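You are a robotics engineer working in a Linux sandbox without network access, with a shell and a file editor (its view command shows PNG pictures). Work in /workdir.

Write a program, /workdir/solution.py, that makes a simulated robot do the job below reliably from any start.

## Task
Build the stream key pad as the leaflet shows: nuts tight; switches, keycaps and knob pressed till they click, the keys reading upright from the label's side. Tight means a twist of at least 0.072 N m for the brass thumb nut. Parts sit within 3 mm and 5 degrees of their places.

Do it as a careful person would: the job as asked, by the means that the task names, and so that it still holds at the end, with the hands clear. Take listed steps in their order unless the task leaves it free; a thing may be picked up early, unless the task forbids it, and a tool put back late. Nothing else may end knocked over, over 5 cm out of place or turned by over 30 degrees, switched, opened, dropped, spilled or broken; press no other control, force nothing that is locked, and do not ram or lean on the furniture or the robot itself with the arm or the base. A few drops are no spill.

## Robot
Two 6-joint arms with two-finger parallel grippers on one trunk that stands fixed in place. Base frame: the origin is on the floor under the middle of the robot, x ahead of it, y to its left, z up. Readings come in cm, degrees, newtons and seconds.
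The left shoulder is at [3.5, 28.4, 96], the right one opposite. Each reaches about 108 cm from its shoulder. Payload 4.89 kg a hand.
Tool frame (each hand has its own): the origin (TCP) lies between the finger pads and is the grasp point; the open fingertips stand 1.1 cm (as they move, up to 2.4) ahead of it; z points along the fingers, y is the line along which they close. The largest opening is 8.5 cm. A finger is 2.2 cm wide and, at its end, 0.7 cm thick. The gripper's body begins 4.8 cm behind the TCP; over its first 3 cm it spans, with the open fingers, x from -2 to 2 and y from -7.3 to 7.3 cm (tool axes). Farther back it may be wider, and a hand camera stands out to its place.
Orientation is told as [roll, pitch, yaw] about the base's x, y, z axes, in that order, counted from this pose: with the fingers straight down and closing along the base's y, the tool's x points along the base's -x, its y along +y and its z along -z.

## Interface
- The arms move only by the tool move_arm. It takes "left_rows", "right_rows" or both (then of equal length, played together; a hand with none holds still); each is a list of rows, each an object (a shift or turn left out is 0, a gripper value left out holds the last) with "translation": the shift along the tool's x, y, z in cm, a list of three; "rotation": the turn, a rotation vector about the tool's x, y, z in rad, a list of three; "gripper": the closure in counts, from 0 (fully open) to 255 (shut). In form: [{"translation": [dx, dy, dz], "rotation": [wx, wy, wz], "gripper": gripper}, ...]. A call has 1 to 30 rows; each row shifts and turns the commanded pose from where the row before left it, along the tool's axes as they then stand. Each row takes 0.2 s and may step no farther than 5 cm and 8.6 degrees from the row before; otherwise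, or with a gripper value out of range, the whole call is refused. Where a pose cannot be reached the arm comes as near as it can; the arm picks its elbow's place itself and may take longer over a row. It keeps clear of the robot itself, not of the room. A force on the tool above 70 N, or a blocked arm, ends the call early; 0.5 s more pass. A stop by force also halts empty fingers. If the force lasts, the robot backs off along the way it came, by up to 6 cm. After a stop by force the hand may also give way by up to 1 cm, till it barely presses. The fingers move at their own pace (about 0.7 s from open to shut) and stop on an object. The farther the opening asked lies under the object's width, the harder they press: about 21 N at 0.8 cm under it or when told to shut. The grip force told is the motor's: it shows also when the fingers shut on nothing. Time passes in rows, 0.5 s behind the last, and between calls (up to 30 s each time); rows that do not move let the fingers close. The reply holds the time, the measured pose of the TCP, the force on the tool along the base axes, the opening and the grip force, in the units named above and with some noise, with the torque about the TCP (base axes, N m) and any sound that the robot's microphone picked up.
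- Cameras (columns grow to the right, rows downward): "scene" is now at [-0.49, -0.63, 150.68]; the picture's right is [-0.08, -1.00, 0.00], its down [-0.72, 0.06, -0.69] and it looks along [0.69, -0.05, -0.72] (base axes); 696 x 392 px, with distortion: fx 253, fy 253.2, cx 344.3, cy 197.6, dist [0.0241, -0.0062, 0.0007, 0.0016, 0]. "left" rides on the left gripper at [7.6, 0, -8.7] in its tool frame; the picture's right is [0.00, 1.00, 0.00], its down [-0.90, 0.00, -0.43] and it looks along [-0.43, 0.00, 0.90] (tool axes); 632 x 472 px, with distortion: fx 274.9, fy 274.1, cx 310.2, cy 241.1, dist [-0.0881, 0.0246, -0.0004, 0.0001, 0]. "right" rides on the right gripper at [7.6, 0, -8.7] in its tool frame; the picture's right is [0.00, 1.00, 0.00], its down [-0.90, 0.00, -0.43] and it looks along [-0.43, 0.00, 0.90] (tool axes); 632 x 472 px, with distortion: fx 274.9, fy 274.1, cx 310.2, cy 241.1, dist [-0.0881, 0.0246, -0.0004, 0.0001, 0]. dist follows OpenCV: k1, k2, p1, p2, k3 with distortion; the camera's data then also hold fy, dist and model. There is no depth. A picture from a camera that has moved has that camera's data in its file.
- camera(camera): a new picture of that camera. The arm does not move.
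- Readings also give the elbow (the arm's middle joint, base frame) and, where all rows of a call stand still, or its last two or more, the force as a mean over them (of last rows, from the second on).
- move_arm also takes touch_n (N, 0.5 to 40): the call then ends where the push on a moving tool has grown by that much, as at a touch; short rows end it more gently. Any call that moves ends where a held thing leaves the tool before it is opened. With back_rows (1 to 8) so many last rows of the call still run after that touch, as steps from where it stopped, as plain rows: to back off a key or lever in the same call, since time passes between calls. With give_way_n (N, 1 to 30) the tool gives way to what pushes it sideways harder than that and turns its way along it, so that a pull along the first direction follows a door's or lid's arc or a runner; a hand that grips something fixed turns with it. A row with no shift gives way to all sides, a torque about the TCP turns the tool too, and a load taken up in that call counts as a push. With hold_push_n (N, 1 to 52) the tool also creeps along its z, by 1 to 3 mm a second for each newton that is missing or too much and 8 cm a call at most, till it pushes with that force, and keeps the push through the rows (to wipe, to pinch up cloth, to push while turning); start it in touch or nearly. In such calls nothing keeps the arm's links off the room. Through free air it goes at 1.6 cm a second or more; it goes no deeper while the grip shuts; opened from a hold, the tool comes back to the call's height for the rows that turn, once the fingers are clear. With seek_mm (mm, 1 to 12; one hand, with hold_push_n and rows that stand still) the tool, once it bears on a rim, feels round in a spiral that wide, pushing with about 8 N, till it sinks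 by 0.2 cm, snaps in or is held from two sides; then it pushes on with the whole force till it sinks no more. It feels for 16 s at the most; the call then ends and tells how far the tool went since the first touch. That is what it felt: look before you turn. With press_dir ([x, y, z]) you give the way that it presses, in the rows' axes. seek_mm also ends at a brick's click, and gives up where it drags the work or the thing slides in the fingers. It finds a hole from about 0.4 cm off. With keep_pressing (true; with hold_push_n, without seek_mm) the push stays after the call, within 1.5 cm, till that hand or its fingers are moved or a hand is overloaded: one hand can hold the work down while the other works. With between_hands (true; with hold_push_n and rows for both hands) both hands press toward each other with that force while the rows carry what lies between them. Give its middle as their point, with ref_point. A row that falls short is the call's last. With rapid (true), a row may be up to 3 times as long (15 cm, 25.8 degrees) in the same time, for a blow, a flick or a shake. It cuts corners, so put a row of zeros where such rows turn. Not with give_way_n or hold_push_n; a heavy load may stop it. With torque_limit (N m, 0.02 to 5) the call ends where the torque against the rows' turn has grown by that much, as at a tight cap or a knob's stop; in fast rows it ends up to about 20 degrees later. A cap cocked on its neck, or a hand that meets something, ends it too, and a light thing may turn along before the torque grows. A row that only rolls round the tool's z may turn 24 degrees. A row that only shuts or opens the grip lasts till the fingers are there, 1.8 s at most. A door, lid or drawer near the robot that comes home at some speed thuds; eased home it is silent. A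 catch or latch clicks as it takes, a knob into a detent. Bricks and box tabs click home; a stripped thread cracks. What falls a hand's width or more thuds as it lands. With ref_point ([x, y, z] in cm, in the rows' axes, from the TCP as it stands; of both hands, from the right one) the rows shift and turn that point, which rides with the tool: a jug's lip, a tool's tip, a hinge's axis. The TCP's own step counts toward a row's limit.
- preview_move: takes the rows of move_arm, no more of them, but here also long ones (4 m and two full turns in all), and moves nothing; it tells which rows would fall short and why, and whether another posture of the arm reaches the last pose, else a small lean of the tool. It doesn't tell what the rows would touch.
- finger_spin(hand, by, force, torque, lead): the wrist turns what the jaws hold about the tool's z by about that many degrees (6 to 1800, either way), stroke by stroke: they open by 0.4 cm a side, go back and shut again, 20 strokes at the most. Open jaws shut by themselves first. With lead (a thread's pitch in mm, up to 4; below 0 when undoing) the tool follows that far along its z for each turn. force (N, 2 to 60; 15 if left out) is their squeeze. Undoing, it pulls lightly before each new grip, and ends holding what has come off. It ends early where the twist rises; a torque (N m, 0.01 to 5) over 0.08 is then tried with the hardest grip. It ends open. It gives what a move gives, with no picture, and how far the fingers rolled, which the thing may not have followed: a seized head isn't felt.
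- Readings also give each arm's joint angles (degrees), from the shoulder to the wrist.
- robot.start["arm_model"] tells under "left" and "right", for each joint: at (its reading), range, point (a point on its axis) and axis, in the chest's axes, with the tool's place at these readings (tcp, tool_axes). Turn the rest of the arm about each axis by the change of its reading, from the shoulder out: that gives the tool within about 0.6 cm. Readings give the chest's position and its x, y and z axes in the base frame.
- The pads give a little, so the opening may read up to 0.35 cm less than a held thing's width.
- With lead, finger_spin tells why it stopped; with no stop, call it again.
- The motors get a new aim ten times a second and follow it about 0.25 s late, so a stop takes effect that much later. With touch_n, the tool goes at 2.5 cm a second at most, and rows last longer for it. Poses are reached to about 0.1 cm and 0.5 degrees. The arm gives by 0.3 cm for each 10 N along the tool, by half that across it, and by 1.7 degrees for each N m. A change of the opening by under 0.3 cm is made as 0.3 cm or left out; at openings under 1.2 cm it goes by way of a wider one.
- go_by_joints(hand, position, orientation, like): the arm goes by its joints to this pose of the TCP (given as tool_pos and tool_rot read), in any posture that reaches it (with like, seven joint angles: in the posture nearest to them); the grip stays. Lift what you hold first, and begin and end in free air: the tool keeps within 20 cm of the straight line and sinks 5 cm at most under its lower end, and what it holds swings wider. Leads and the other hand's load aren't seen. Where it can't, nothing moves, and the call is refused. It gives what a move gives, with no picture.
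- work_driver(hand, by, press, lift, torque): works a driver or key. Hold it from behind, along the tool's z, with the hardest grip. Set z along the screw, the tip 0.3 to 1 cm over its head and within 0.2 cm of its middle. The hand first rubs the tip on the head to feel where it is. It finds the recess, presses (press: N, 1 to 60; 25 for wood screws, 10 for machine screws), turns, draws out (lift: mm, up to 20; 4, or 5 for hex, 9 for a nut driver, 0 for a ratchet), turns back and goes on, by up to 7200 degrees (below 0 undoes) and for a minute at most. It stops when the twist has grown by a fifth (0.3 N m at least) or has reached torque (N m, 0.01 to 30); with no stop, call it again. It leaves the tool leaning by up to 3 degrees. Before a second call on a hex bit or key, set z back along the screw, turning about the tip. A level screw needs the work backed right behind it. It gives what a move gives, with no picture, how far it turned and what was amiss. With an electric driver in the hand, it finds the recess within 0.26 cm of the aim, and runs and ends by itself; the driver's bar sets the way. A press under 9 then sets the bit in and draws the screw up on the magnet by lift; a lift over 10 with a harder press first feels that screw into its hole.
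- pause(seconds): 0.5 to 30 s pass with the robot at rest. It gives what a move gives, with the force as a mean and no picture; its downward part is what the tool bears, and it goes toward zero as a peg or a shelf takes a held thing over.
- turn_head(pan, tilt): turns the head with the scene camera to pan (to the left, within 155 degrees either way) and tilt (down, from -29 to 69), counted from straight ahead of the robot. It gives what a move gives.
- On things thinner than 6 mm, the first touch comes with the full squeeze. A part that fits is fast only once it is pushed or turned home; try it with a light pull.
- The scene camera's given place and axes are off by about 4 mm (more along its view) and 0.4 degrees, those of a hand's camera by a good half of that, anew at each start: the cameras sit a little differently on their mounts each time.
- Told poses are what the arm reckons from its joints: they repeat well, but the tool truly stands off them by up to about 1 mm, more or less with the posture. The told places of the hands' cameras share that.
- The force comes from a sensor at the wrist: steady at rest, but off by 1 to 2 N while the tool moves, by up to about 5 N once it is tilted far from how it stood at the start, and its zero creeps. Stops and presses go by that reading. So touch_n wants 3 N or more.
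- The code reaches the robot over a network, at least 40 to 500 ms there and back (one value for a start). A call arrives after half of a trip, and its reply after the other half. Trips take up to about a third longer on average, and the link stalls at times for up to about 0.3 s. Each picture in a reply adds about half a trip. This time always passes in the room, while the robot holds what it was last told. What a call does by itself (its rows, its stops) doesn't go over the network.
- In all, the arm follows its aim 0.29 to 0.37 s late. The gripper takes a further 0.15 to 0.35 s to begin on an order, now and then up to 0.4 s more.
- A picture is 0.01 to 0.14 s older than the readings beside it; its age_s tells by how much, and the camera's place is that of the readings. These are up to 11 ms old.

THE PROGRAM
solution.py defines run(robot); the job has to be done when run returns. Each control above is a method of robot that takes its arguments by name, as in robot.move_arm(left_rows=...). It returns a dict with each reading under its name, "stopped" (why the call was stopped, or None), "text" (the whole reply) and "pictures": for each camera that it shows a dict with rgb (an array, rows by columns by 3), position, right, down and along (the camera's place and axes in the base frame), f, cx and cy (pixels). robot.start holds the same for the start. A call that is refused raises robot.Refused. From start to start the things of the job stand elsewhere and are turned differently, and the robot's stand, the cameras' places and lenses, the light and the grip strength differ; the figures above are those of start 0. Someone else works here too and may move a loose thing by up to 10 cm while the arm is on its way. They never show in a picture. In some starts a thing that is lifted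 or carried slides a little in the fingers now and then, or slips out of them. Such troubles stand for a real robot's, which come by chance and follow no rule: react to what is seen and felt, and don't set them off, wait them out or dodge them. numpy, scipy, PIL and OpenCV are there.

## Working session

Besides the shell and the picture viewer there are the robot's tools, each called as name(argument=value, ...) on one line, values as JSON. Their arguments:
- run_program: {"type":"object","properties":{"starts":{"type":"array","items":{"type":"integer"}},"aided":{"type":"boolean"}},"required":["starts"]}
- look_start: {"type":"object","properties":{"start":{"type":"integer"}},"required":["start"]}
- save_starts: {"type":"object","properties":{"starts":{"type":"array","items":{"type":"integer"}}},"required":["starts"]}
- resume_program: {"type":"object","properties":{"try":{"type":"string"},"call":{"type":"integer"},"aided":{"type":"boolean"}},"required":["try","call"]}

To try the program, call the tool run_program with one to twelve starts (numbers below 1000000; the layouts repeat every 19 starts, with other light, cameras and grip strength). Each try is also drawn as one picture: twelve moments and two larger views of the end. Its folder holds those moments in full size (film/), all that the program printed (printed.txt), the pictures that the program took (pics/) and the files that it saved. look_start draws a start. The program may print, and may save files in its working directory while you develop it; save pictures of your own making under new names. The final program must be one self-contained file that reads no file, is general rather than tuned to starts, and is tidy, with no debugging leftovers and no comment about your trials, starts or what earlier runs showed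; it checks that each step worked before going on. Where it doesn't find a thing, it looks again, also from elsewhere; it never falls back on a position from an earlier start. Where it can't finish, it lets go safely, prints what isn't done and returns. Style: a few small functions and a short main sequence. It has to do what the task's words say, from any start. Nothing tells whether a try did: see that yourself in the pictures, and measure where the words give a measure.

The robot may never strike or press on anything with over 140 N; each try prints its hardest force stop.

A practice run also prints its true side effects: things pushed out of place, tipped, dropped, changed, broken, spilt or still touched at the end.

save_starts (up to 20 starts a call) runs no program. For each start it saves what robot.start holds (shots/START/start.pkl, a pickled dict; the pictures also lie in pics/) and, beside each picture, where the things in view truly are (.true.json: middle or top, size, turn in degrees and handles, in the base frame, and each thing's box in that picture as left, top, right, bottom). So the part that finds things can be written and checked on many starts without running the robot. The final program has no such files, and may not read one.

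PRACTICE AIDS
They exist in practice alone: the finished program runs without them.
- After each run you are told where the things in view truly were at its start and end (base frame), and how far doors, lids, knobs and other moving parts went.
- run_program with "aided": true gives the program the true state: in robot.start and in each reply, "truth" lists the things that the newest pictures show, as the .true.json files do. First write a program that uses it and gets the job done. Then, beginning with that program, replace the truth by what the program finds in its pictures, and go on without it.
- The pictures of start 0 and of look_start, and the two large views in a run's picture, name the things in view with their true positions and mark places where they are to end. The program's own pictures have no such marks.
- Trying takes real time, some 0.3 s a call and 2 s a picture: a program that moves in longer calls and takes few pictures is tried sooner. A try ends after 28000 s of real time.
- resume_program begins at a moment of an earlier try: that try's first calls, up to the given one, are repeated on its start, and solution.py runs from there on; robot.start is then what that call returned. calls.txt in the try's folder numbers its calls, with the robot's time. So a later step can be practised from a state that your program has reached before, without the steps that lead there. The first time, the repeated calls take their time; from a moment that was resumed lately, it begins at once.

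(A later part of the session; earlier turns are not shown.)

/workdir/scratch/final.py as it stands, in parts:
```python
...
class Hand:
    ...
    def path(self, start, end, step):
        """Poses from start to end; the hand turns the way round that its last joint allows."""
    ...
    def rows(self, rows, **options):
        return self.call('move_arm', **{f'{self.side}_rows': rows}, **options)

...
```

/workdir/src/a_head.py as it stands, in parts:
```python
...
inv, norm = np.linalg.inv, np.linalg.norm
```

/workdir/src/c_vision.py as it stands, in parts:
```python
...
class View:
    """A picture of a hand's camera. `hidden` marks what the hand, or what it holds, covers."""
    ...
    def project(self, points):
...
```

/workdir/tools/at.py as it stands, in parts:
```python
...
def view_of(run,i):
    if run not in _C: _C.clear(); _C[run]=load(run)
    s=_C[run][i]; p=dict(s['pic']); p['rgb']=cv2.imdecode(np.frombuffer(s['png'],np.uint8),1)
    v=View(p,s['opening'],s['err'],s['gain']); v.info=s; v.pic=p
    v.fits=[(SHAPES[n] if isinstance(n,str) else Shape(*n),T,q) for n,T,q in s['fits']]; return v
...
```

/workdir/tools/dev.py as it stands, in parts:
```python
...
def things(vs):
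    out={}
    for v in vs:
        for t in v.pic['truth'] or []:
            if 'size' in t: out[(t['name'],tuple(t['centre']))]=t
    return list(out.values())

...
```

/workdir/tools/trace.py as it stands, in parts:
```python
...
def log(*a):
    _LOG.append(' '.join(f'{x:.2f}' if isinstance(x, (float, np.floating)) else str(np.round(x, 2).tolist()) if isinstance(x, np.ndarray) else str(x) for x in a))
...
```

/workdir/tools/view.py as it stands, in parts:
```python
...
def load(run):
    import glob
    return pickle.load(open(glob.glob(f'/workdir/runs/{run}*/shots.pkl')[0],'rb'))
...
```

View /workdir/scratch/a.png

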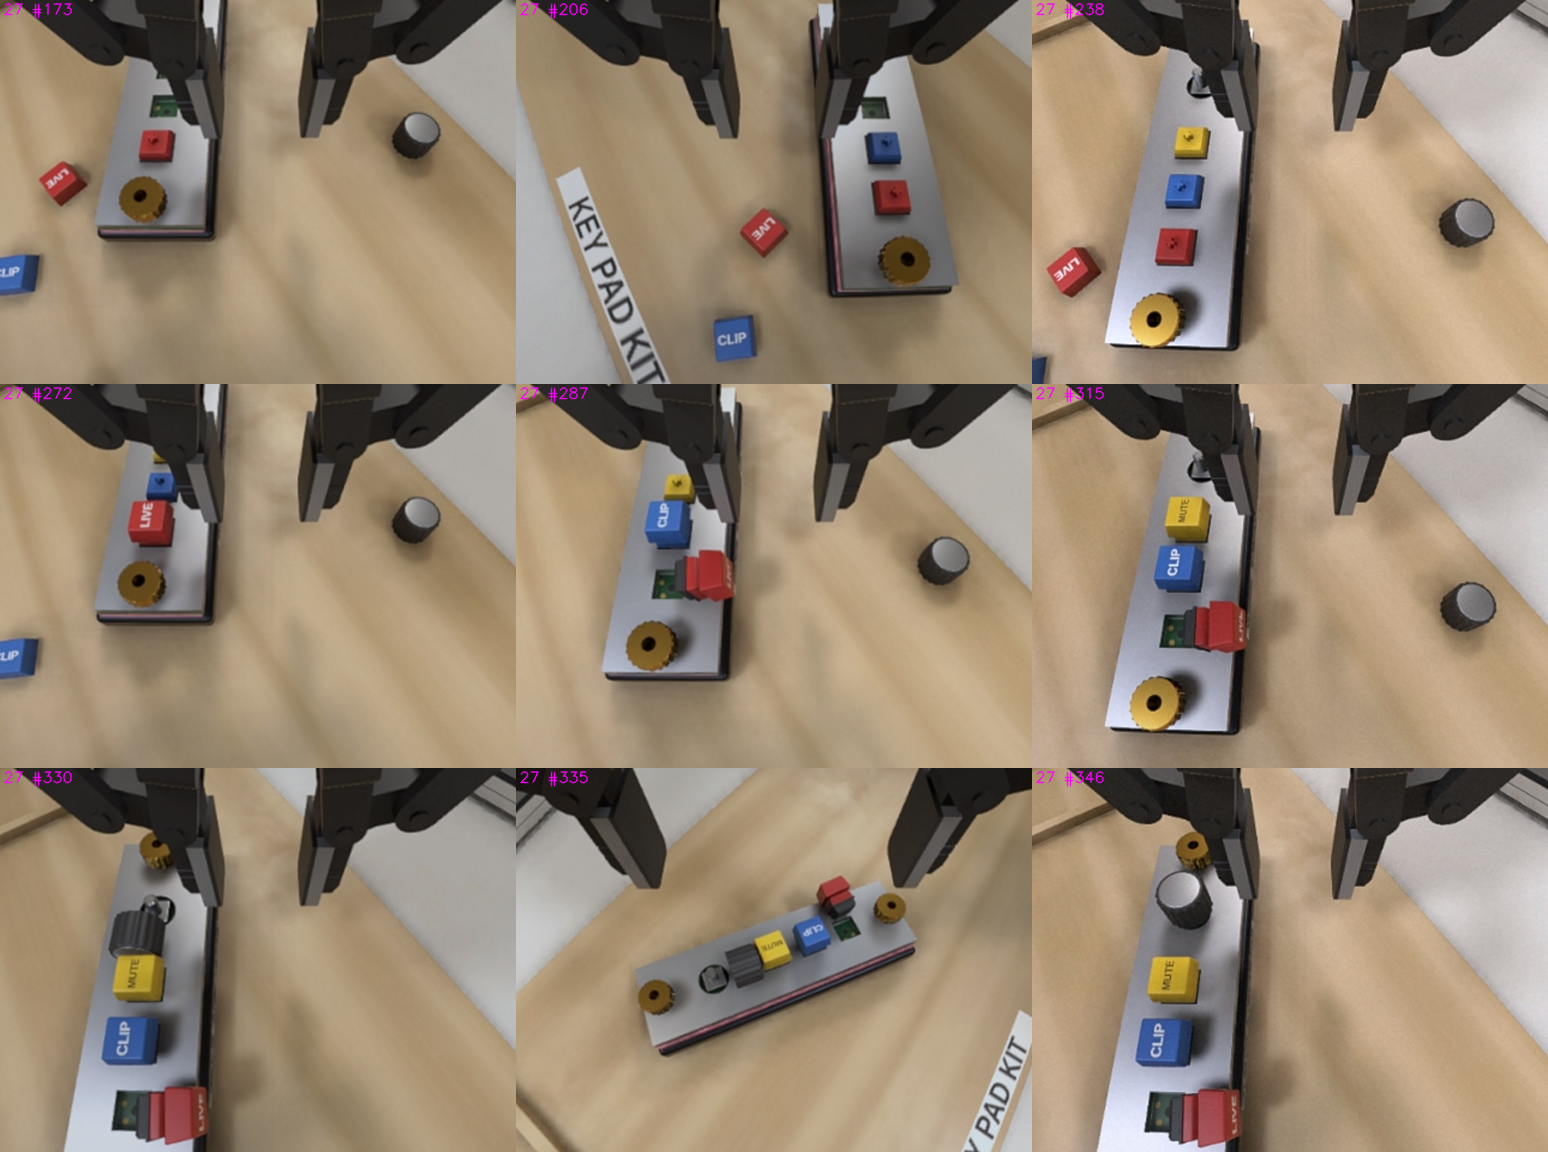

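```bash
cd /workdir && sed -n '1045,1116p' runs/024_start127/log.txt | cut -c1-200; cat scratch/drop2.py
```

```text
  #794 shot 269
track [-0.04, 0.0, 0.09, -0.0, 0.0, 0.1] 0.77 z 72.79
  #795 1657.6 r  [74.51,-9.52,80.11] [-0.5,0.3,-120.5] F[1.1,-0.8,-1.0] Tz0.02 w1.71 18.9 
  #796 shot 270
held [-0.01, -0.0, -0.0, 0.0, 0.51, -0.0] 0.97 1.71
legend [0.8899999856948853, 0.11999999731779099, 0.5099999904632568, 0.10000000149011612]
  #797 1659.0 r  [74.5,-9.53,80.49] [-0.3,-0.1,-120.5] F[1.4,-0.2,-1.4] Tz0.02 w1.71 18.7 
  #798 1661.8 r {'touch_n': 3} [74.48,-9.52,78.62] [0.1,0.1,-120.0] F[1.1,-0.2,0.1] Tz0.02 w1.71 19.1 stopped in row 10 (right hand): touch
down [-0.01, 0.01, -0.22, -0.1, 0.1, -0.3]
  #799 1663.5 r {'hold_push_n': 6} [74.51,-9.5,78.51] [0.1,0.1,-120.0] F[0.2,-0.2,5.0] Tz0.0 w1.71 18.1 heard: snap
pushed 0.11
  #800 1664.4 r  [74.51,-9.5,78.51] [0.1,0.1,-120.0] F[0.4,-0.2,5.2] Tz0.01 w1.71 18.5 
clicked True 0.11
  #801 1666.2 r  [74.51,-9.5,78.5] [0.0,0.1,-120.0] F[0.8,0.0,-1.0] Tz0.0 w3.04 0.0 
  #802 1667.5 r  [74.51,-9.51,80.67] [0.0,0.1,-120.0] F[1.1,0.0,-1.3] Tz0.0 w3.04 0.1 
  #803 1673.2 r  [70.13,-7.03,80.02] [0.0,-0.2,59.6] F[1.1,-0.7,-0.6] Tz0.02 w3.04 0.1 
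  #804 shot 271
  #805 1675.0 r  [78.79,-12.09,80.12] [-0.1,0.4,59.6] F[1.0,-0.6,-0.8] Tz0.03 w3.04 0.0 
  #806 shot 272
track [0.02, 0.01, 0.04, -0.0, -0.0, -0.37] 0.67 z 72.74
sits red keycap [0.07, -0.05, 0.09, 0.0, 0.0, 0.17] 0.96 0.93 1
STEP 9 blue keycap call 806 clock 1675.00
  #807 1679.2 r  [65.76,-11.11,80.24] [0.0,-0.2,85.9] F[1.4,0.2,-1.3] Tz0.0 w3.64 0.1 
  #808 shot 273
  #809 1682.3 r  [65.78,-11.08,80.28] [-0.2,0.1,15.9] F[0.9,-0.2,-1.1] Tz0.02 w3.64 0.1 
  #810 shot 274
  #811 1685.5 r  [65.8,-11.08,80.27] [-0.1,0.0,-54.0] F[1.2,-0.2,-1.1] Tz0.02 w3.64 0.1 
  #812 shot 275
  small blue keycap [65.67, -10.75, 72.87] y-22.7 t0.0 0.98
place [65.93, -10.96, 73.1] found
grasp blue keycap right [65.67, -10.75, 72.87] y-22.7 t0.0 cost 0.23 open 3.12 turn 0 [0.0, 0.0, 2.55, 0.0, -0.0, 0.0]
  #813 1689.5 r  [65.58,-10.85,80.19] [-0.1,0.0,-22.9] F[1.2,0.0,-1.1] Tz0.0 w3.11 0.0 
  #814 1690.8 r  [65.59,-10.86,77.36] [-0.1,0.0,-23.0] F[1.2,-0.5,-1.0] Tz0.01 w3.11 0.0 
  #815 1692.9 r {'touch_n': 4} [65.62,-10.84,75.32] [-0.1,0.0,-22.5] F[0.8,-0.3,-0.8] Tz0.03 w3.11 0.1 
  #816 1694.3 r  [65.61,-10.84,75.34] [-0.1,0.0,-22.5] F[1.0,-0.4,-0.1] Tz0.04 w1.71 17.0 
  #817 1695.2 r  [65.61,-10.84,75.34] [-0.1,0.0,-22.5] F[1.0,-0.4,-0.1] Tz0.03 w1.71 16.9 
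  #818 1696.8 r  [65.58,-10.86,80.08] [-0.1,0.0,-22.5] F[1.3,-0.3,-0.9] Tz0.01 w1.71 17.1 
  #819 1699.9 r  [75.73,-7.45,79.04] [0.1,-0.4,59.2] F[1.0,-0.2,-1.1] Tz0.04 w1.71 16.2 heard: pop
DROP blue keycap [0.07, -0.02, 1.14, -0.2, -0.4, 0.34]
  #820 1701.6 r  [75.73,-7.46,79.04] [0.1,-0.4,59.7] F[1.0,-0.4,-1.2] Tz0.03 w2.73 0.0 
TROUBLE Failed('drop')
  #821 1703.0 r  [75.73,-7.45,79.04] [0.1,-0.4,59.7] F[0.9,-0.4,-1.1] Tz0.04 w3.99 0.1 
  #822 1704.3 r  [75.73,-7.46,81.56] [0.1,-0.4,59.2] F[1.2,-0.4,-1.5] Tz0.01 w3.99 0.0 
  #823 1706.8 r  [62.94,-10.26,95.88] [0.1,-0.1,-0.4] F[1.4,-0.4,-0.9] Tz0.02 w8.5 0.1 
  #824 shot 276
  #825 1709.0 r  [82.89,-4.28,95.9] [-0.2,-14.9,0.2] F[0.2,-0.6,0.3] Tz0.02 w8.5 0.1 
  #826 shot 277
  #827 1710.9 r  [84.88,-18.36,95.85] [0.2,-15.1,0.0] F[0.7,-0.3,0.1] Tz0.03 w8.5 0.0 
  #828 shot 278
  #829 1713.0 r  [82.85,-34.39,95.88] [0.2,-15.1,0.0] F[0.9,-0.2,-0.3] Tz0.01 w8.5 0.1 
  #830 shot 279
  #831 1715.2 r  [62.87,-32.24,95.94] [-0.3,-0.3,0.0] F[1.6,-0.1,-0.8] Tz0.05 w8.5 0.0 
  #832 shot 280
  #833 1717.2 r  [47.86,-42.05,95.87] [-0.1,0.0,-0.4] F[1.3,0.2,-1.0] Tz0.03 w8.5 0.2 
  #834 1719.7 l  [63.16,9.86,95.92] [0.2,0.2,0.0] F[-0.5,0.4,-1.7] Tz0.04 w8.47 0.1 
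  #835 shot 281
  #836 1721.9 l  [83.08,3.91,95.89] [0.1,-14.8,0.0] F[-0.7,0.2,-2.2] Tz0.03 w8.47 0.0 
  #837 shot 282
  #838 1723.7 l  [85.13,17.9,95.92] [0.0,-14.9,0.1] F[-0.3,-0.2,-1.9] Tz0.03 w8.47 0.0 
  #839 shot 283
  #840 1726.5 l  [83.2,33.85,95.9] [0.0,-15.0,0.0] F[-1.0,-0.2,-1.8] Tz0.02 w8.47 0.1 
  #841 shot 284
  #842 1728.6 l  [63.1,31.88,95.98] [-0.1,-0.3,0.0] F[-0.4,0.8,-1.4] Tz0.01 w8.47 0.0 
  #843 shot 285
  #844 1733.9 l  [48.07,42.15,96.03] [-0.1,-0.2,0.0] F[-0.3,0.5,-1.0] Tz0.02 w8.47 0.2 
  #845 1737.0 r  [71.36,-4.7,80.19] [0.2,0.2,59.2] F[1.4,-0.2,-0.8] Tz0.01 w3.01 0.1 
  #846 shot 286
  #847 1738.7 r  [80.01,-9.88,80.16] [0.2,0.2,59.1] F[1.2,0.1,-0.7] Tz0.02 w3.01 0.1 
  #848 shot 287
track [-0.02, -0.02, 0.08, -0.0, -0.0, -0.42] 0.57 z 72.78
track [-0.02, -0.02, 0.08, -0.0, -0.0, -0.42] 0.57 z 72.78
sits blue keycap [0.08, 0.0, 0.22, 0.0, 0.0, 0.61] 0.96 0.93 1

_DROPPED, _RNG = set(), []
_lower = lower_onto_seat
def lower_onto_seat(bench, hand):
    part = hand.hold.part
    if not _RNG: _RNG.append(np.random.default_rng(int(1000 * abs(bench.hands[0].robot.start['left_tool_pos'][0] + bench.pad[0, 3]))))
    rng = _RNG[0]
    if part not in _DROPPED and (_DROPPED.add(part) or not is_long(part)):
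        goal = bench.seat(part, hand.hold.turn) @ inv(hand.hold.grip); goal = raised(goal, HOVER - goal[2, 3]); u = rng.random()
        first = pose(5 * bench.pad[:3, 1]) @ goal
        if u < 0.3:
            way = hand.path(hand.pose, first, 1.0); at = way[int(rng.random() * len(way))]
        elif u < 0.9:
            at = pose(rng.uniform(-5, 5) * bench.pad[:3, 1]) @ goal
        else:
            at = raised(goal, -rng.uniform(0, 1.2))
        hand.move(at if hand.reaches(at) else goal)
        log('DROP', title(part), untwist(inv(goal) @ hand.pose) * K)
        hand.hold = None; hand.set_opening(hand.opening + 1.0)
        raise Failed('drop')
    return _lower(bench, hand)
STEPS = [s for s in STEPS if s[0] is mount]
```

```bash
cd /workdir && for s in 126 127 128 129 130 131 132 133; do echo == $s; grep -n "grasp nut\|held.* 1\.[789]\|does not get tight\|STEP [345]" runs/024_start$s/log.txt | cut -c1-150 | head -24; done | grep -v "held.*1.7[0-4]$" | head -150; cat scratch/t72.py | head -30
```

```text
== 126
180:STEP 3 nut call 149 clock 293.50
191:grasp nut right [92.72, -12.19, 72.81] y74.0 t0.0 cost 11.40 open 3.25 turn None [-0.23, 0.4, 2.59, -7.85, -13.6, -59.65]
212:grasp nut right [78.95, -20.82, 72.79] y-114.3 t0.0 cost 0.00 open 3.25 turn 180 [-0.0, 0.0, 2.65, 0.0, -0.0, 120.01]
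284:grasp nut right [100.23, -5.26, 72.09] y54.0 t0.0 cost 13.40 open 3.25 turn None [-0.78, 0.66, 2.62, -10.47, -28.76, -39.07]
305:grasp nut right [79.0, -20.81, 72.76] y138.7 t0.0 cost 0.72 open 3.25 turn 0 [0.0, 0.0, 2.65, -0.0, -0.0, -60.0]
319:held [-0.08, -0.0, -0.0, 0.0, -0.45, -0.0] 0.87 1.88
393:grasp nut right [78.9, -12.98, 75.23] y-2.4 t0.0 cost 1.11 open 3.25 turn 300 [0.0, 0.0, 2.65, -0.0, -0.0, -0.0]
407:held [-0.04, 0.0, -0.0, -0.0, -0.32, -0.0] 0.91 1.88
422:STEP 4 nut call 335 clock 824.50
472:grasp nut right [75.47, -13.93, 72.49] y106.5 t0.0 cost 26.12 open 3.25 turn None [-0.88, 0.74, 2.84, -10.47, -28.76, -39.07]
493:grasp nut right [87.45, -9.94, 72.52] y135.7 t0.0 cost 0.01 open 3.25 turn 80 [0.0, 0.0, 2.65, -0.0, -0.0, -120.01]
590:grasp nut left [81.09, 1.85, 75.05] y133.3 t48.8 cost 15.81 open 3.25 turn None [-1.72, -0.14, 2.36, 73.69, 4.85, -162.62]
618:grasp nut left [73.04, 2.53, 72.24] y-0.5 t0.0 cost 11.40 open 3.25 turn None [0.0, -0.0, 2.9, 0.0, 0.0, -20.0]
646:grasp nut left [73.52, 3.06, 72.26] y-2.2 t0.0 cost 11.92 open 3.25 turn 220 [0.0, 0.0, 2.65, 0.0, -0.0, 60.0]
660:held [-0.01, 0.0, -0.0, -0.0, -0.3, 0.0] 0.63 1.88
669:TROUBLE Failed('the nut does not get tight')
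707:TROUBLE Failed('the nut does not get tight')
745:TROUBLE Failed('the nut does not get tight')
783:TROUBLE Failed('the nut does not get tight')
821:TROUBLE Failed('the nut does not get tight')
859:TROUBLE Failed('the nut does not get tight')
897:TROUBLE Failed('the nut does not get tight')
935:TROUBLE Failed('the nut does not get tight')
973:TROUBLE Failed('the nut does not get tight')
== 127
199:STEP 3 nut call 167 clock 259.80
210:grasp nut right [91.34, -32.83, 72.57] y22.1 t44.6 cost 17.06 open 3.25 turn None [-1.23, 0.26, 2.13, -2.4, -44.71, -16.79]
231:grasp nut right [80.18, -15.89, 72.82] y-0.6 t0.0 cost 0.01 open 3.25 turn 300 [0.0, 0.0, 2.65, 0.0, -0.0, 20.0]
284:grasp nut right [81.98, -37.06, 72.14] y-121.2 t0.0 cost 0.39 open 3.25 turn 280 [-0.0, 0.0, 2.65, 0.0, -0.0, 40.0]
298:held [0.02, 0.0, -0.0, -0.0, -0.71, 0.0] 0.91 1.78
313:STEP 4 nut call 260 clock 563.60
322:grasp nut right [80.26, -18.05, 72.47] y-3.4 t0.0 cost 0.01 open 3.25 turn 300 [0.0, 0.0, 2.65, 0.0, -0.0, 20.0]
376:grasp nut right [84.18, -1.06, 72.82] y-82.1 t0.0 cost 1.21 open 3.25 turn 260 [0.0, 0.0, 2.65, 0.0, -0.0, 60.0]
390:held [-0.0, 0.0, -0.0, -0.0, -0.89, -0.0] 0.95 1.85
405:STEP 5 red switch call 334 clock 840.50
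640:held [-0.05, 0.0, -0.0, -0.0, 1.94, 0.0] 0.92 1.44
1225:held [0.11, 0.0, -0.0, 0.0, -1.46, -0.0] 0.98 1.75
== 128
197:STEP 3 nut call 164 clock 264.20
208:grasp nut right [81.11, -22.65, 72.04] y-169.7 t0.0 cost 0.51 open 3.25 turn 180 [0.0, 0.0, 2.65, -0.0, -0.0, -100.01]
267:grasp nut left [97.59, 0.85, 71.83] y12.9 t0.0 cost 14.41 open 3.25 turn None [-1.08, 0.39, 2.84, -5.24, -29.69, -19.54]
295:grasp nut left [73.45, 19.27, 72.52] y51.3 t0.0 cost 0.00 open 3.25 turn 100 [0.0, 0.0, 2.65, -0.0, -0.0, -60.0]
309:held [0.08, -0.0, 0.0, 0.0, 0.13, 0.0] 0.73 1.87
324:STEP 4 nut call 256 clock 579.90
370:grasp nut left [73.82, 5.29, 74.98] y2.2 t0.0 cost 1.25 open 3.25 turn 340 [-0.0, 0.0, 2.65, 0.0, -0.0, 40.0]
433:grasp nut right [70.13, -3.4, 73.71] y16.3 t87.5 cost 24.03 open 3.25 turn None [-1.71, 0.01, 1.39, -0.2, -72.51, -0.25]
456:grasp nut left [67.57, 1.42, 72.52] y52.1 t0.0 cost 0.00 open 3.25 turn 100 [0.0, 0.0, 2.65, -0.0, -0.0, -80.01]
470:held [-0.01, -0.0, -0.0, 0.0, 0.09, -0.0] 0.80 1.85
485:STEP 5 red switch call 379 clock 969.00
1830:held [-0.04, 0.0, -0.0, -0.0, 1.98, 0.0] 0.93 1.49
== 129
196:STEP 3 nut call 164 clock 239.30
207:grasp nut right [89.28, -17.84, 72.69] y-3.3 t0.0 cost 0.01 open 3.25 turn 220 [-0.0, 0.0, 2.65, 0.0, -0.0, 20.0]
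266:grasp nut left [83.36, 4.07, 72.6] y54.7 t0.0 cost 0.19 open 3.25 turn 200 [0.0, -0.0, 2.65, -0.0, -0.0, -20.0]
280:held [-0.01, 0.0, 0.0, -0.0, -0.17, -0.0] 0.82 1.80
295:STEP 4 nut call 238 clock 511.90
306:grasp nut right [84.57, -20.16, 72.67] y-155.3 t0.0 cost 0.00 open 3.25 turn 80 [0.0, 0.0, 2.65, 0.0, -0.0, 160.01]
354:STEP 5 red switch call 289 clock 780.90
1033:held [-0.04, 0.0, -0.0, -0.0, 0.49, 0.0] 0.98 1.76
1179:held [0.1, 0.0, 0.0, 0.0, 0.78, -0.0] 0.98 1.76
== 130
175:STEP 3 nut call 145 clock 223.20
186:grasp nut right [93.31, -7.94, 72.67] y-118.4 t0.0 cost 11.41 open 3.25 turn None [0.36, -0.3, 2.59, 18.3, -6.66, 139.01]
207:grasp nut right [82.93, -13.1, 72.68] y-2.3 t0.0 cost 0.00 open 3.25 turn 240 [0.0, -0.0, 2.65, 0.0, -0.0, 20.0]
268:grasp nut right [76.73, -8.23, 72.37] y138.6 t0.0 cost 4.77 open 3.25 turn 0 [0.0, -0.0, 2.65, -0.0, -0.0, -100.01]
282:held [0.03, -0.0, -0.0, 0.0, -0.75, 0.0] 0.57 1.89
291:TROUBLE Failed('the nut does not get tight')
336:grasp nut right [87.02, -25.8, 72.67] y-1.7 t0.0 cost 0.02 open 3.25 turn 240 [0.0, 0.0, 2.65, 0.0, -0.0, 20.0]
350:held [0.03, -0.0, -0.0, 0.0, -0.91, 0.0] 0.85 1.79
359:TROUBLE Failed('the nut does not get tight')
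437:grasp nut right [80.5, -5.4, 75.82] y-119.7 t73.4 cost 16.56 open 3.25 turn None [-1.58, 0.1, 2.52, -65.75, 2.72, 165.17]
465:grasp nut right [84.42, -11.97, 74.47] y167.1 t162.7 cost 37.82 open 3.25 turn None [-0.7, -1.12, -0.37, 127.85, 74.13, -57.17]
== 131
198:STEP 3 nut call 165 clock 273.30
216:grasp nut right [94.98, -23.16, 72.1] y0.4 t13.5 cost 1.05 open 3.25 turn 300 [0.0, 0.0, 2.65, -0.0, -0.0, -40.0]
275:grasp nut left [96.41, 12.37, 71.88] y-3.0 t0.0 cost 12.40 open 3.25 turn None [-0.53, -0.0, 2.83, 0.0, -15.0, -0.0]
303:grasp nut left [87.15, 9.24, 72.56] y52.0 t0.0 cost 0.00 open 3.25 turn 280 [0.0, 0.0, 2.65, -0.0, -0.0, -60.0]
317:held [0.02, 0.0, -0.0, -0.0, -0.65, 0.0] 0.75 1.84
402:grasp nut left [79.85, 1.14, 75.0] y-171.3 t0.0 cost 1.24 open 3.25 turn 60 [0.0, 0.0, 2.65, 0.0, -0.0, 160.01]
416:held [0.01, 0.0, -0.0, -0.0, -0.28, 0.0] 0.74 1.80
431:STEP 4 nut call 330 clock 764.30
509:grasp nut right [84.69, -3.16, 73.63] y17.8 t90.8 cost 17.14 open 3.25 turn None [-1.79, -0.0, 1.85, 91.02, 0.05, -155.24]
530:grasp nut right [72.35, -8.84, 72.6] y-168.9 t0.0 cost 0.01 open 3.25 turn 100 [0.0, 0.0, 2.65, 0.0, -0.0, 180.01]
589:grasp nut left [70.69, 12.14, 72.24] y51.3 t0.0 cost 12.06 open 3.25 turn None [-0.0, 0.0, 2.9, -0.0, -0.0, -20.0]
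617:grasp nut left [82.62, 16.67, 72.27] y135.9 t0.0 cost 8.88 open 3.25 turn 0 [-0.0, -0.0, 2.65, -0.0, -0.0, -140.01]
631:held [-0.03, 0.0, -0.0, -0.0, -0.38, 0.0] 0.54 1.88
690:grasp nut left [72.7, 17.04, 72.56] y-1.4 t0.0 cost 0.07 open 3.25 turn 260 [0.0, 0.0, 2.65, -0.0, -0.0, -40.0]
704:held [0.01, 0.0, -0.0, -0.0, -0.41, -0.0] 0.67 1.84
719:STEP 5 red switch call 535 clock 1330.20
1385:held [0.07, 0.0, -0.0, 0.0, -1.01, -0.0] 0.93 1.76
2149:held [0.11, 0.0, -0.0, 0.0, -0.57, -0.0] 0.96 1.76
== 132
199:STEP 3 nut call 167 clock 281.10
215:grasp nut left [91.51, 21.95, 71.97] y0.7 t0.0 cost 12.40 open 3.25 turn None [0.0, 0.0, 3.15, -0.0, 0.0, -0.0]
243:grasp nut left [84.45, 7.62, 72.64] y47.8 t0.0 cost 0.00 open 3.25 turn 140 [0.0, -0.0, 2.65, -0.0, -0.0, -60.0]
296:grasp nut left [70.29, 7.13, 72.65] y-0.5 t0.0 cost 0.02 open 3.25 turn 80 [0.0, 0.0, 2.65, 0.0, -0.0, -0.0]
310:held [0.04, -0.0, -0.0, 0.0, -0.78, 0.0] 0.73 1.85
325:STEP 4 nut call 258 clock 598.00
343:grasp nut right [93.27, -11.35, 72.12] y-2.4 t0.0 cost 11.40 open 3.25 turn None [-0.44, -0.16, 2.59, 2.62, -14.85, 19.89]
364:grasp nut right [75.26, -14.63, 72.77] y56.1 t0.0 cost 0.00 open 3.25 turn 140 [0.0, 0.0, 2.65, -0.0, -0.0, -40.0]
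417:grasp nut right [84.19, -9.03, 72.48] y136.6 t0.0 cost 0.00 open 3.25 turn 220 [0.0, 0.0, 2.65, -0.0, -0.0, -120.01]
431:held [-0.0, 0.0, -0.0, -0.0, -0.54, -0.0] 0.60 1.89
440:TROUBLE Failed('the nut does not get tight')
478:TROUBLE Failed('the nut does not get tight')
516:TROUBLE Failed('the nut does not get tight')
554:TROUBLE Failed('the nut does not get tight')
592:TROUBLE Failed('the nut does not get tight')
630:TROUBLE Failed('the nut does not get tight')
668:TROUBLE Failed('the nut does not get tight')
706:TROUBLE Failed('the nut does not get tight')
744:TROUBLE Failed('the nut does not get tight')
782:TROUBLE Failed('the nut does not get tight')
== 133
199:STEP 3 nut call 167 clock 294.00
210:grasp nut right [83.46, -11.95, 72.68] y-0.6 t0.0 cost 0.01 open 3.25 turn 340 [0.0, 0.0, 2.65, 0.0, -0.0, 20.0]
263:grasp nut right [99.39, -25.94, 71.99] y-1.6 t0.0 cost 11.51 open 3.25 turn None [-0.36, -0.3, 2.59, 5.24, -14.39, 39.77]
284:grasp nut right [76.43, -9.42, 72.69] y-82.6 t0.0 cost 0.00 open 3.25 turn 260 [0.0, 0.0, 2.65, 0.0, -0.0, 100.01]
298:held [0.05, 0.0, -0.0, -0.0, -1.25, -0.0] 0.81 1.88
313:STEP 4 nut call 260 clock 622.80
324:grasp nut left [63.71, 4.2, 72.31] y-83.5 t0.0 cost 3.15 open 3.25 turn 220 [0.0, 0.0, 2.65, 0.0, -0.0, 100.01]
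378:grasp nut left [72.63, 4.57, 72.32] y1.3 t0.0 cost 2.10 open 3.25 turn 0 [-0.0, 0.0, 2.65, -0.0, -0.0, -40.0]
392:held [0.01, -0.0, -0.0, 0.0, -0.74, 0.0] 0.64 1.88
401:TROUBLE Failed('the nut does not get tight')
445:TROUBLE Failed('the nut does not get tight')
483:TROUBLE Failed('the nut does not get tight')
521:TROUBLE Failed('the nut does not get tight')
558:TROUBLE Failed('the nut does not get tight')
596:TROUBLE Failed('the nut does not get tight')
634:TROUBLE Failed('the nut does not get tight')
672:TROUBLE Failed('the nut does not get tight')
710:TROUBLE Failed('the nut does not get tight')
748:TROUBLE Failed('the nut does not get tight')
786:TROUBLE Failed('the nut does not get tight')
exec(open('/workdir/tools/at.py').read())
for d in sorted(glob.glob('/workdir/runs/0'+sys.argv[1]+'_start*')):
    run=d.split('/')[-1]; last=None; seen=set()
    for l in open(d+'/log.txt'):
        m=re.match(r'  #\d+ shot (\d+)',l)
        if m: last=int(m[1])
        m=re.match(r'  long (.*) \[(.*)\] y(\S+) t(\S+) (\S+)',l)
        if m:
            part=[p for p in LAYERS if p.kind==m[1]][0]; at=np.array(eval(m[2])); key=(part,*np.round(at/1.5))
            if key in seen: continue
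            seen.add(key)
            vs=[view_of(run,k) for k in (last-2,last-1,last)]
            aim=np.mean([v.tool[:3,3]+v.tool[:3,2]*(73.5-v.tool[2,3])/v.tool[2,2] for v in vs],0)
            near=pose(aim,float(m[3])+4)
            tr=[t for t in things(vs) if kind(t['name'])==part.kind]
            T,q=fit_long(part.kind,[search_layer(part,near,vs)],vs)
            print(run[-3:],last,part.kind,'old',at,m[4],m[5],'new',show(T),f'{q:.2f}',np.round(colour_shares(part,T,vs),2),'err %.2f'%norm(T[:2,3]-tr[-1]['centre'][:2]) if tr else 'err -', 'WORSE' if q<float(m[5])-0.06 else 'BETTER' if q>float(m[5])+0.06 else '',flush=True)
```

```bash
cd /workdir && cat > scratch/t80.py <<'E'
exec(open('/workdir/tools/at.py').read())
# collect nut views: all "small nut" followed by found
cases=[]
for d in sorted(glob.glob('/workdir/runs/02[0-4]_start*')):
    run=d.split('/')[-1]; last=None
    if not os.path.exists(d+'/log.txt'): continue
    for l in open(d+'/log.txt'):
        m=re.match(r'  #\d+ shot (\d+)',l)
        if m: last=int(m[1])
        m=re.match(r'place \[(.*)\] found',l)
        if m: at=np.array(eval(m[1]))
        m=re.match(r'grasp nut \w+ \[(.*?)\] y(\S+) t(\S+)',l)
        if m:
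            vs=[view_of(run,k) for k in (last-2,last-1,last)]
            P=np.array(eval(m[1]))
            tr=[t for t in things(vs) if 'nut' in t['name']]
            tr=min(tr,key=lambda t:norm(t['centre'][:2]-P[:2])) if tr else None
            cases.append(dict(run=run,last=last,at=at,P=P,tilt=float(m[3]),views=vs,truth=tr))
            print(len(cases)-1,run,last,P,m[3],tr and {k:v for k,v in tr.items() if k not in('name','box')},flush=True)
for c in cases:
    for v in c['views']: v.info=None; v.pic=None; v.fits=None; v.rgb=v.rgb.astype(np.float16)
pickle.dump([{**c,'views':[v.__dict__ for v in c['views']]} for c in cases],open('/workdir/scratch/nuts.pkl','wb'))
E
python3 scratch/t80.py 2>&1 | cut -c1-230 | tail -110
```

```text
Traceback (most recent call last):
  File "/workdir/scratch/t80.py", line 18, in <module>
    cases.append(dict(run=run,last=last,at=at,P=P,tilt=float(m[3]),views=vs,truth=tr))
                                           ^^
NameError: name 'at' is not defined
```

```bash
cd /workdir && sed -i "s/^cases=\[\]/cases=[]; at=None/; s/02\[0-4\]_start/02[134]_start/" scratch/t80.py && python3 scratch/t80.py 2>&1 | cut -c1-230 | tail -110
```

```text
0 021_start114 60 [ 83.5  -11.97  72.74] 0.0 None
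1 021_start114 68 [ 99.44 -25.99  71.98] 0.0 None
2 021_start114 71 [ 79.33 -10.98  72.64] 0.0 None
3 021_start115 60 [ 90.69 -24.34  72.72] 0.0 None
4 021_start115 68 [103.81 -24.23  72.02] 0.0 None
5 021_start116 60 [85.48 -6.65 72.72] 0.0 None
6 021_start116 68 [90.17  8.25 72.44] 45.6 None
7 021_start116 71 [78.19 15.18 72.57] 0.0 None
8 021_start117 60 [ 96.43 -36.08  72.07] 0.0 None
9 021_start117 74 [102.12  -6.21  72.05] 0.0 None
10 021_start117 77 [ 71.18 -19.68  72.75] 0.0 None
11 021_start118 77 [ 88.8  -42.42  71.91] 0.0 None
12 021_start118 85 [100.46 -33.49  71.9 ] 0.0 None
13 021_start118 88 [85.87 -8.01 72.59] 0.0 None
14 021_start119 60 [ 82.61 -27.08  72.72] 0.0 None
15 021_start119 71 [ 98.88 -28.54  72.05] 0.0 None
16 021_start119 74 [80.17 -8.19 72.75] 0.0 None
17 021_start120 73 [ 86.82 -29.86  72.61] 0.0 None
18 021_start120 81 [ 82.96 -12.55  72.6 ] 0.0 None
19 021_start121 60 [88.88 -9.02 72.72] 0.0 None
20 021_start121 70 [92.89 19.56 71.96] 0.0 None
21 021_start122 63 [ 86.36 -12.29  72.74] 0.0 None
22 021_start122 90 [ 84.84 -16.83  72.7 ] 0.0 None
23 021_start123 56 [ 90.84 -27.19  71.97] 0.0 None
24 021_start123 64 [ 94.02 -17.79  71.94] 0.0 None
25 021_start124 155 [ 85.58 -16.22  72.7 ] 0.0 None
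26 021_start124 163 [95.1  17.73 72.33] 47.5 None
27 021_start124 166 [84.57  4.47 72.55] 0.0 None
28 021_start125 60 [ 93.96 -25.45  72.69] 0.0 None
29 021_start125 71 [101.41  -9.58  72.01] 0.0 None
30 021_start125 74 [ 81.94 -18.36  72.7 ] 0.0 None
31 023_start115 12 [103.88 -23.12  73.06] 88.8 None
32 023_start115 15 [86.   -5.06 73.7 ] 87.5 None
33 023_start115 18 [85.86 -5.09 72.75] 0.0 None
34 024_start126 56 [ 92.72 -12.19  72.81] 0.0 {'centre': [92.7, -12.3, 73.3], 'size': [1.9, 1.8, 1.2], 'yaw': -53.0, 'tilt': 0, 'foot_top_z': [72.7, 73.9]}
35 024_start126 59 [ 78.95 -20.82  72.79] 0.0 {'centre': [78.9, -20.9, 73.3], 'size': [1.9, 1.8, 1.2], 'yaw': -67.0, 'tilt': 0, 'foot_top_z': [72.7, 73.9]}
36 024_start126 79 [100.23  -5.26  72.09] 0.0 {'centre': [100.2, -5.3, 72.6], 'size': [1.9, 1.8, 1.2], 'yaw': 106.0, 'tilt': 0, 'foot_top_z': [72.0, 73.2]}
37 024_start126 82 [ 79.   -20.81  72.76] 0.0 {'centre': [78.9, -20.9, 73.3], 'size': [1.9, 1.8, 1.2], 'yaw': 92.0, 'tilt': 0, 'foot_top_z': [72.7, 73.9]}
38 024_start126 111 [ 78.9  -12.98  75.23] 0.0 {'centre': [78.8, -13.0, 75.7], 'size': [1.9, 1.8, 1.2], 'yaw': -60.0, 'tilt': 0, 'foot_top_z': [75.1, 76.3]}
39 024_start126 131 [ 75.47 -13.93  72.49] 0.0 {'centre': [75.4, -14.0, 73.3], 'size': [1.9, 1.8, 1.2], 'yaw': 53.0, 'tilt': 180, 'foot_top_z': [72.7, 73.9]}
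40 024_start126 134 [87.45 -9.94 72.52] 0.0 {'centre': [87.4, -10.0, 73.3], 'size': [1.9, 1.8, 1.2], 'yaw': 1.0, 'tilt': 180, 'foot_top_z': [72.7, 73.9]}
41 024_start126 163 [81.09  1.85 75.05] 48.8 {'centre': [80.6, 2.2, 75.8], 'size': [1.9, 1.8, 1.2], 'yaw': 21.0, 'tilt': 180, 'foot_top_z': [75.2, 76.4]}
42 024_start126 166 [73.04  2.53 72.24] 0.0 {'centre': [73.0, 2.6, 73.3], 'size': [1.9, 1.8, 1.2], 'yaw': 111.0, 'tilt': 180, 'foot_top_z': [72.7, 73.9]}
43 024_start126 169 [73.52  3.06 72.26] 0.0 {'centre': [73.5, 3.1, 73.3], 'size': [1.9, 1.8, 1.2], 'yaw': 116.0, 'tilt': 180, 'foot_top_z': [72.7, 73.9]}
44 024_start126 294 [82.41  1.49 74.7 ] 0.0 {'centre': [82.4, 1.5, 75.8], 'size': [1.9, 1.8, 1.2], 'yaw': -136.0, 'tilt': 180, 'foot_top_z': [75.2, 76.4]}
45 024_start126 297 [75.02  3.09 72.28] 0.0 {'centre': [75.0, 3.1, 73.3], 'size': [1.9, 1.8, 1.2], 'yaw': 167.0, 'tilt': 180, 'foot_top_z': [72.7, 73.9]}
46 024_start126 326 [82.56  1.45 74.72] 0.0 {'centre': [82.5, 1.5, 75.8], 'size': [1.9, 1.8, 1.2], 'yaw': -136.0, 'tilt': 180, 'foot_top_z': [75.2, 76.4]}
47 024_start126 329 [71.04 -7.48 72.52] 0.0 {'centre': [71.0, -7.5, 73.3], 'size': [1.9, 1.8, 1.2], 'yaw': -83.0, 'tilt': 180, 'foot_top_z': [72.7, 73.9]}
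48 024_start127 60 [ 91.34 -32.83  72.57] 44.6 {'centre': [91.7, -32.9, 72.9], 'size': [1.9, 1.8, 1.2], 'yaw': 32.0, 'tilt': 47, 'foot_top_z': [71.6, 74.2]}
49 024_start127 63 [ 80.18 -15.89  72.82] 0.0 {'centre': [80.1, -16.0, 73.3], 'size': [1.9, 1.8, 1.2], 'yaw': 40.0, 'tilt': 0, 'foot_top_z': [72.7, 73.9]}
50 024_start127 80 [ 81.98 -37.06  72.14] 0.0 {'centre': [81.9, -37.2, 72.6], 'size': [1.9, 1.8, 1.2], 'yaw': 171.0, 'tilt': 0, 'foot_top_z': [72.0, 73.2]}
51 024_start127 88 [ 80.26 -18.05  72.47] 0.0 {'centre': [80.2, -18.2, 73.3], 'size': [1.9, 1.8, 1.2], 'yaw': -6.0, 'tilt': 180, 'foot_top_z': [72.7, 73.9]}
52 024_start127 105 [84.18 -1.06 72.82] 0.0 {'centre': [84.1, -1.2, 73.3], 'size': [1.9, 1.8, 1.2], 'yaw': 128.0, 'tilt': 0, 'foot_top_z': [72.7, 73.9]}
53 024_start128 60 [ 81.11 -22.65  72.04] 0.0 {'centre': [81.2, -22.5, 72.6], 'size': [1.9, 1.8, 1.2], 'yaw': -51.0, 'tilt': 0, 'foot_top_z': [72.0, 73.2]}
54 024_start128 77 [97.59  0.85 71.83] 0.0 {'centre': [97.5, 0.9, 72.6], 'size': [1.9, 1.8, 1.2], 'yaw': -16.0, 'tilt': 0, 'foot_top_z': [72.0, 73.2]}
55 024_start128 80 [73.45 19.27 72.52] 0.0 {'centre': [73.4, 19.3, 73.3], 'size': [1.9, 1.8, 1.2], 'yaw': -23.0, 'tilt': 0, 'foot_top_z': [72.7, 73.9]}
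56 024_start128 97 [73.82  5.29 74.98] 0.0 {'centre': [73.8, 5.3, 75.8], 'size': [1.9, 1.8, 1.2], 'yaw': -95.0, 'tilt': 0, 'foot_top_z': [75.2, 76.4]}
57 024_start128 117 [70.13 -3.4  73.71] 87.5 {'centre': [70.8, -3.2, 73.6], 'size': [1.9, 1.8, 1.2], 'yaw': -80.0, 'tilt': 90, 'foot_top_z': [72.4, 74.8]}
58 024_start128 120 [67.57  1.42 72.52] 0.0 {'centre': [67.5, 1.4, 73.3], 'size': [1.9, 1.8, 1.2], 'yaw': -132.0, 'tilt': 0, 'foot_top_z': [72.7, 73.9]}
59 024_start129 60 [ 89.28 -17.84  72.69] 0.0 {'centre': [89.4, -17.7, 73.3], 'size': [1.9, 1.8, 1.2], 'yaw': 7.0, 'tilt': 0, 'foot_top_z': [72.7, 73.9]}
60 024_start129 77 [83.36  4.07 72.6 ] 0.0 {'centre': [83.3, 4.0, 73.3], 'size': [1.9, 1.8, 1.2], 'yaw': 33.0, 'tilt': 0, 'foot_top_z': [72.7, 73.9]}
61 024_start129 85 [ 84.57 -20.16  72.67] 0.0 {'centre': [84.6, -20.1, 73.3], 'size': [1.9, 1.8, 1.2], 'yaw': -70.0, 'tilt': 0, 'foot_top_z': [72.7, 73.9]}
62 024_start130 56 [93.31 -7.94 72.67] 0.0 {'centre': [93.4, -7.7, 73.3], 'size': [1.9, 1.8, 1.2], 'yaw': -126.0, 'tilt': 0, 'foot_top_z': [72.7, 73.9]}
63 024_start130 59 [ 82.93 -13.1   72.68] 0.0 {'centre': [83.0, -12.9, 73.3], 'size': [1.9, 1.8, 1.2], 'yaw': -131.0, 'tilt': 0, 'foot_top_z': [72.7, 73.9]}
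64 024_start130 79 [76.73 -8.23 72.37] 0.0 {'centre': [76.8, -8.0, 73.3], 'size': [1.9, 1.8, 1.2], 'yaw': 11.0, 'tilt': 180, 'foot_top_z': [72.7, 73.9]}
65 024_start130 99 [ 87.02 -25.8   72.67] 0.0 {'centre': [87.1, -25.6, 73.3], 'size': [1.9, 1.8, 1.2], 'yaw': -150.0, 'tilt': 0, 'foot_top_z': [72.7, 73.9]}
66 024_start130 128 [80.5  -5.4  75.82] 73.4 {'centre': [80.1, -5.8, 76.9], 'size': [1.9, 1.8, 1.2], 'yaw': -135.0, 'tilt': 0, 'foot_top_z': [76.3, 77.5]}
67 024_start130 131 [ 84.42 -11.97  74.47] 162.7 {'centre': [84.3, -11.6, 73.6], 'size': [1.9, 1.8, 1.2], 'yaw': 31.0, 'tilt': 90, 'foot_top_z': [72.3, 74.9]}
68 024_start131 60 [ 94.98 -23.16  72.1 ] 13.5 {'centre': [94.8, -23.3, 72.8], 'size': [1.9, 1.8, 1.2], 'yaw': -108.0, 'tilt': 17, 'foot_top_z': [71.8, 73.7]}
69 024_start131 77 [96.41 12.37 71.88] 0.0 {'centre': [96.3, 12.3, 72.6], 'size': [1.9, 1.8, 1.2], 'yaw': -74.0, 'tilt': 0, 'foot_top_z': [72.0, 73.2]}
70 024_start131 80 [87.15  9.24 72.56] 0.0 {'centre': [87.1, 9.2, 73.3], 'size': [1.9, 1.8, 1.2], 'yaw': -86.0, 'tilt': 0, 'foot_top_z': [72.7, 73.9]}
71 024_start131 109 [79.85  1.14 75.  ] 0.0 {'centre': [79.8, 1.1, 75.7], 'size': [1.9, 1.8, 1.2], 'yaw': -47.0, 'tilt': 0, 'foot_top_z': [75.1, 76.3]}
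72 024_start131 132 [84.69 -3.16 73.63] 90.8 {'centre': [83.8, -3.3, 73.6], 'size': [1.9, 1.8, 1.2], 'yaw': 100.0, 'tilt': 90, 'foot_top_z': [72.4, 74.8]}
73 024_start131 135 [72.35 -8.84 72.6 ] 0.0 {'centre': [72.1, -8.8, 73.3], 'size': [1.9, 1.8, 1.2], 'yaw': 131.0, 'tilt': 0, 'foot_top_z': [72.7, 73.9]}
74 024_start131 152 [70.69 12.14 72.24] 0.0 {'centre': [70.7, 12.1, 73.3], 'size': [1.9, 1.8, 1.2], 'yaw': 94.0, 'tilt': 180, 'foot_top_z': [72.7, 73.9]}
75 024_start131 155 [82.62 16.67 72.27] 0.0 {'centre': [82.6, 16.6, 73.3], 'size': [1.9, 1.8, 1.2], 'yaw': 49.0, 'tilt': 180, 'foot_top_z': [72.7, 73.9]}
76 024_start131 179 [72.7  17.04 72.56] 0.0 {'centre': [72.7, 17.0, 73.3], 'size': [1.9, 1.8, 1.2], 'yaw': 96.0, 'tilt': 0, 'foot_top_z': [72.7, 73.9]}
77 024_start132 60 [91.51 21.95 71.97] 0.0 {'centre': [91.5, 22.0, 72.6], 'size': [1.9, 1.8, 1.2], 'yaw': 30.0, 'tilt': 0, 'foot_top_z': [72.0, 73.2]}
78 024_start132 63 [84.45  7.62 72.64] 0.0 {'centre': [84.4, 7.7, 73.3], 'size': [1.9, 1.8, 1.2], 'yaw': 15.0, 'tilt': 0, 'foot_top_z': [72.7, 73.9]}
79 024_start132 80 [70.29  7.13 72.65] 0.0 {'centre': [70.2, 7.2, 73.3], 'size': [1.9, 1.8, 1.2], 'yaw': 108.0, 'tilt': 0, 'foot_top_z': [72.7, 73.9]}
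80 024_start132 88 [ 93.27 -11.35  72.12] 0.0 {'centre': [93.4, -11.5, 72.6], 'size': [1.9, 1.8, 1.2], 'yaw': -132.0, 'tilt': 0, 'foot_top_z': [72.0, 73.2]}
81 024_start132 91 [ 75.26 -14.63  72.77] 0.0 {'centre': [75.4, -14.8, 73.3], 'size': [1.9, 1.8, 1.2], 'yaw': -135.0, 'tilt': 0, 'foot_top_z': [72.7, 73.9]}
82 024_start132 108 [84.19 -9.03 72.48] 0.0 {'centre': [84.3, -9.2, 73.3], 'size': [1.9, 1.8, 1.2], 'yaw': -112.0, 'tilt': 180, 'foot_top_z': [72.7, 73.9]}
83 024_start133 60 [ 83.46 -11.95  72.68] 0.0 {'centre': [83.4, -11.8, 73.3], 'size': [1.9, 1.8, 1.2], 'yaw': -76.0, 'tilt': 0, 'foot_top_z': [72.7, 73.9]}
84 024_start133 77 [ 99.39 -25.94  71.99] 0.0 {'centre': [99.4, -25.8, 72.6], 'size': [1.9, 1.8, 1.2], 'yaw': -15.0, 'tilt': 0, 'foot_top_z': [72.0, 73.2]}
85 024_start133 80 [76.43 -9.42 72.69] 0.0 {'centre': [76.4, -9.3, 73.3], 'size': [1.9, 1.8, 1.2], 'yaw': -39.0, 'tilt': 0, 'foot_top_z': [72.7, 73.9]}
86 024_start133 88 [63.71  4.2  72.31] 0.0 {'centre': [63.7, 4.1, 73.3], 'size': [1.9, 1.8, 1.2], 'yaw': 106.0, 'tilt': 180, 'foot_top_z': [72.7, 73.9]}
87 024_start133 105 [72.63  4.57 72.32] 0.0 {'centre': [72.7, 4.5, 73.3], 'size': [1.9, 1.8, 1.2], 'yaw': 80.0, 'tilt': 180, 'foot_top_z': [72.7, 73.9]}
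```

```bash
cd /workdir && cat > scratch/nutlib.py <<'E'
exec(open('/workdir/tools/at.py').read())
def load_nuts():
    cases=pickle.load(open('/workdir/scratch/nuts.pkl','rb'))
    for c in cases:
        vs=[]
        for d in c['views']:
            v=View.__new__(View); v.__dict__.update(d); v.rgb=v.rgb.astype(np.float32); vs.append(v)
        c['views']=vs
    return cases
def crop(v,at,r=36,k=4):
    u,w=v.project(at).round().astype(int); im=np.pad(v.rgb,((r,r),(r,r),(0,0)))[w:w+2*r,u:u+2*r]
    return cv2.resize(im.clip(0,255).astype(np.uint8),None,fx=k,fy=k,interpolation=cv2.INTER_CUBIC)
E
cat > scratch/t81.py <<'E'
exec(open('/workdir/scratch/nutlib.py').read())
C=load_nuts(); rows=[]
for pair in ((39,35),(42,55),(51,49),(64,63),(74,76),(82,81),(86,85)):
    rows.append(np.hstack([crop(v,C[i]['truth']['centre'],30,4) for i in pair for v in C[i]['views']]))
cv2.imwrite('/workdir/scratch/a.png',np.vstack(rows)[...,::-1])
E
python3 scratch/t81.py
```

```text
(no output)
```

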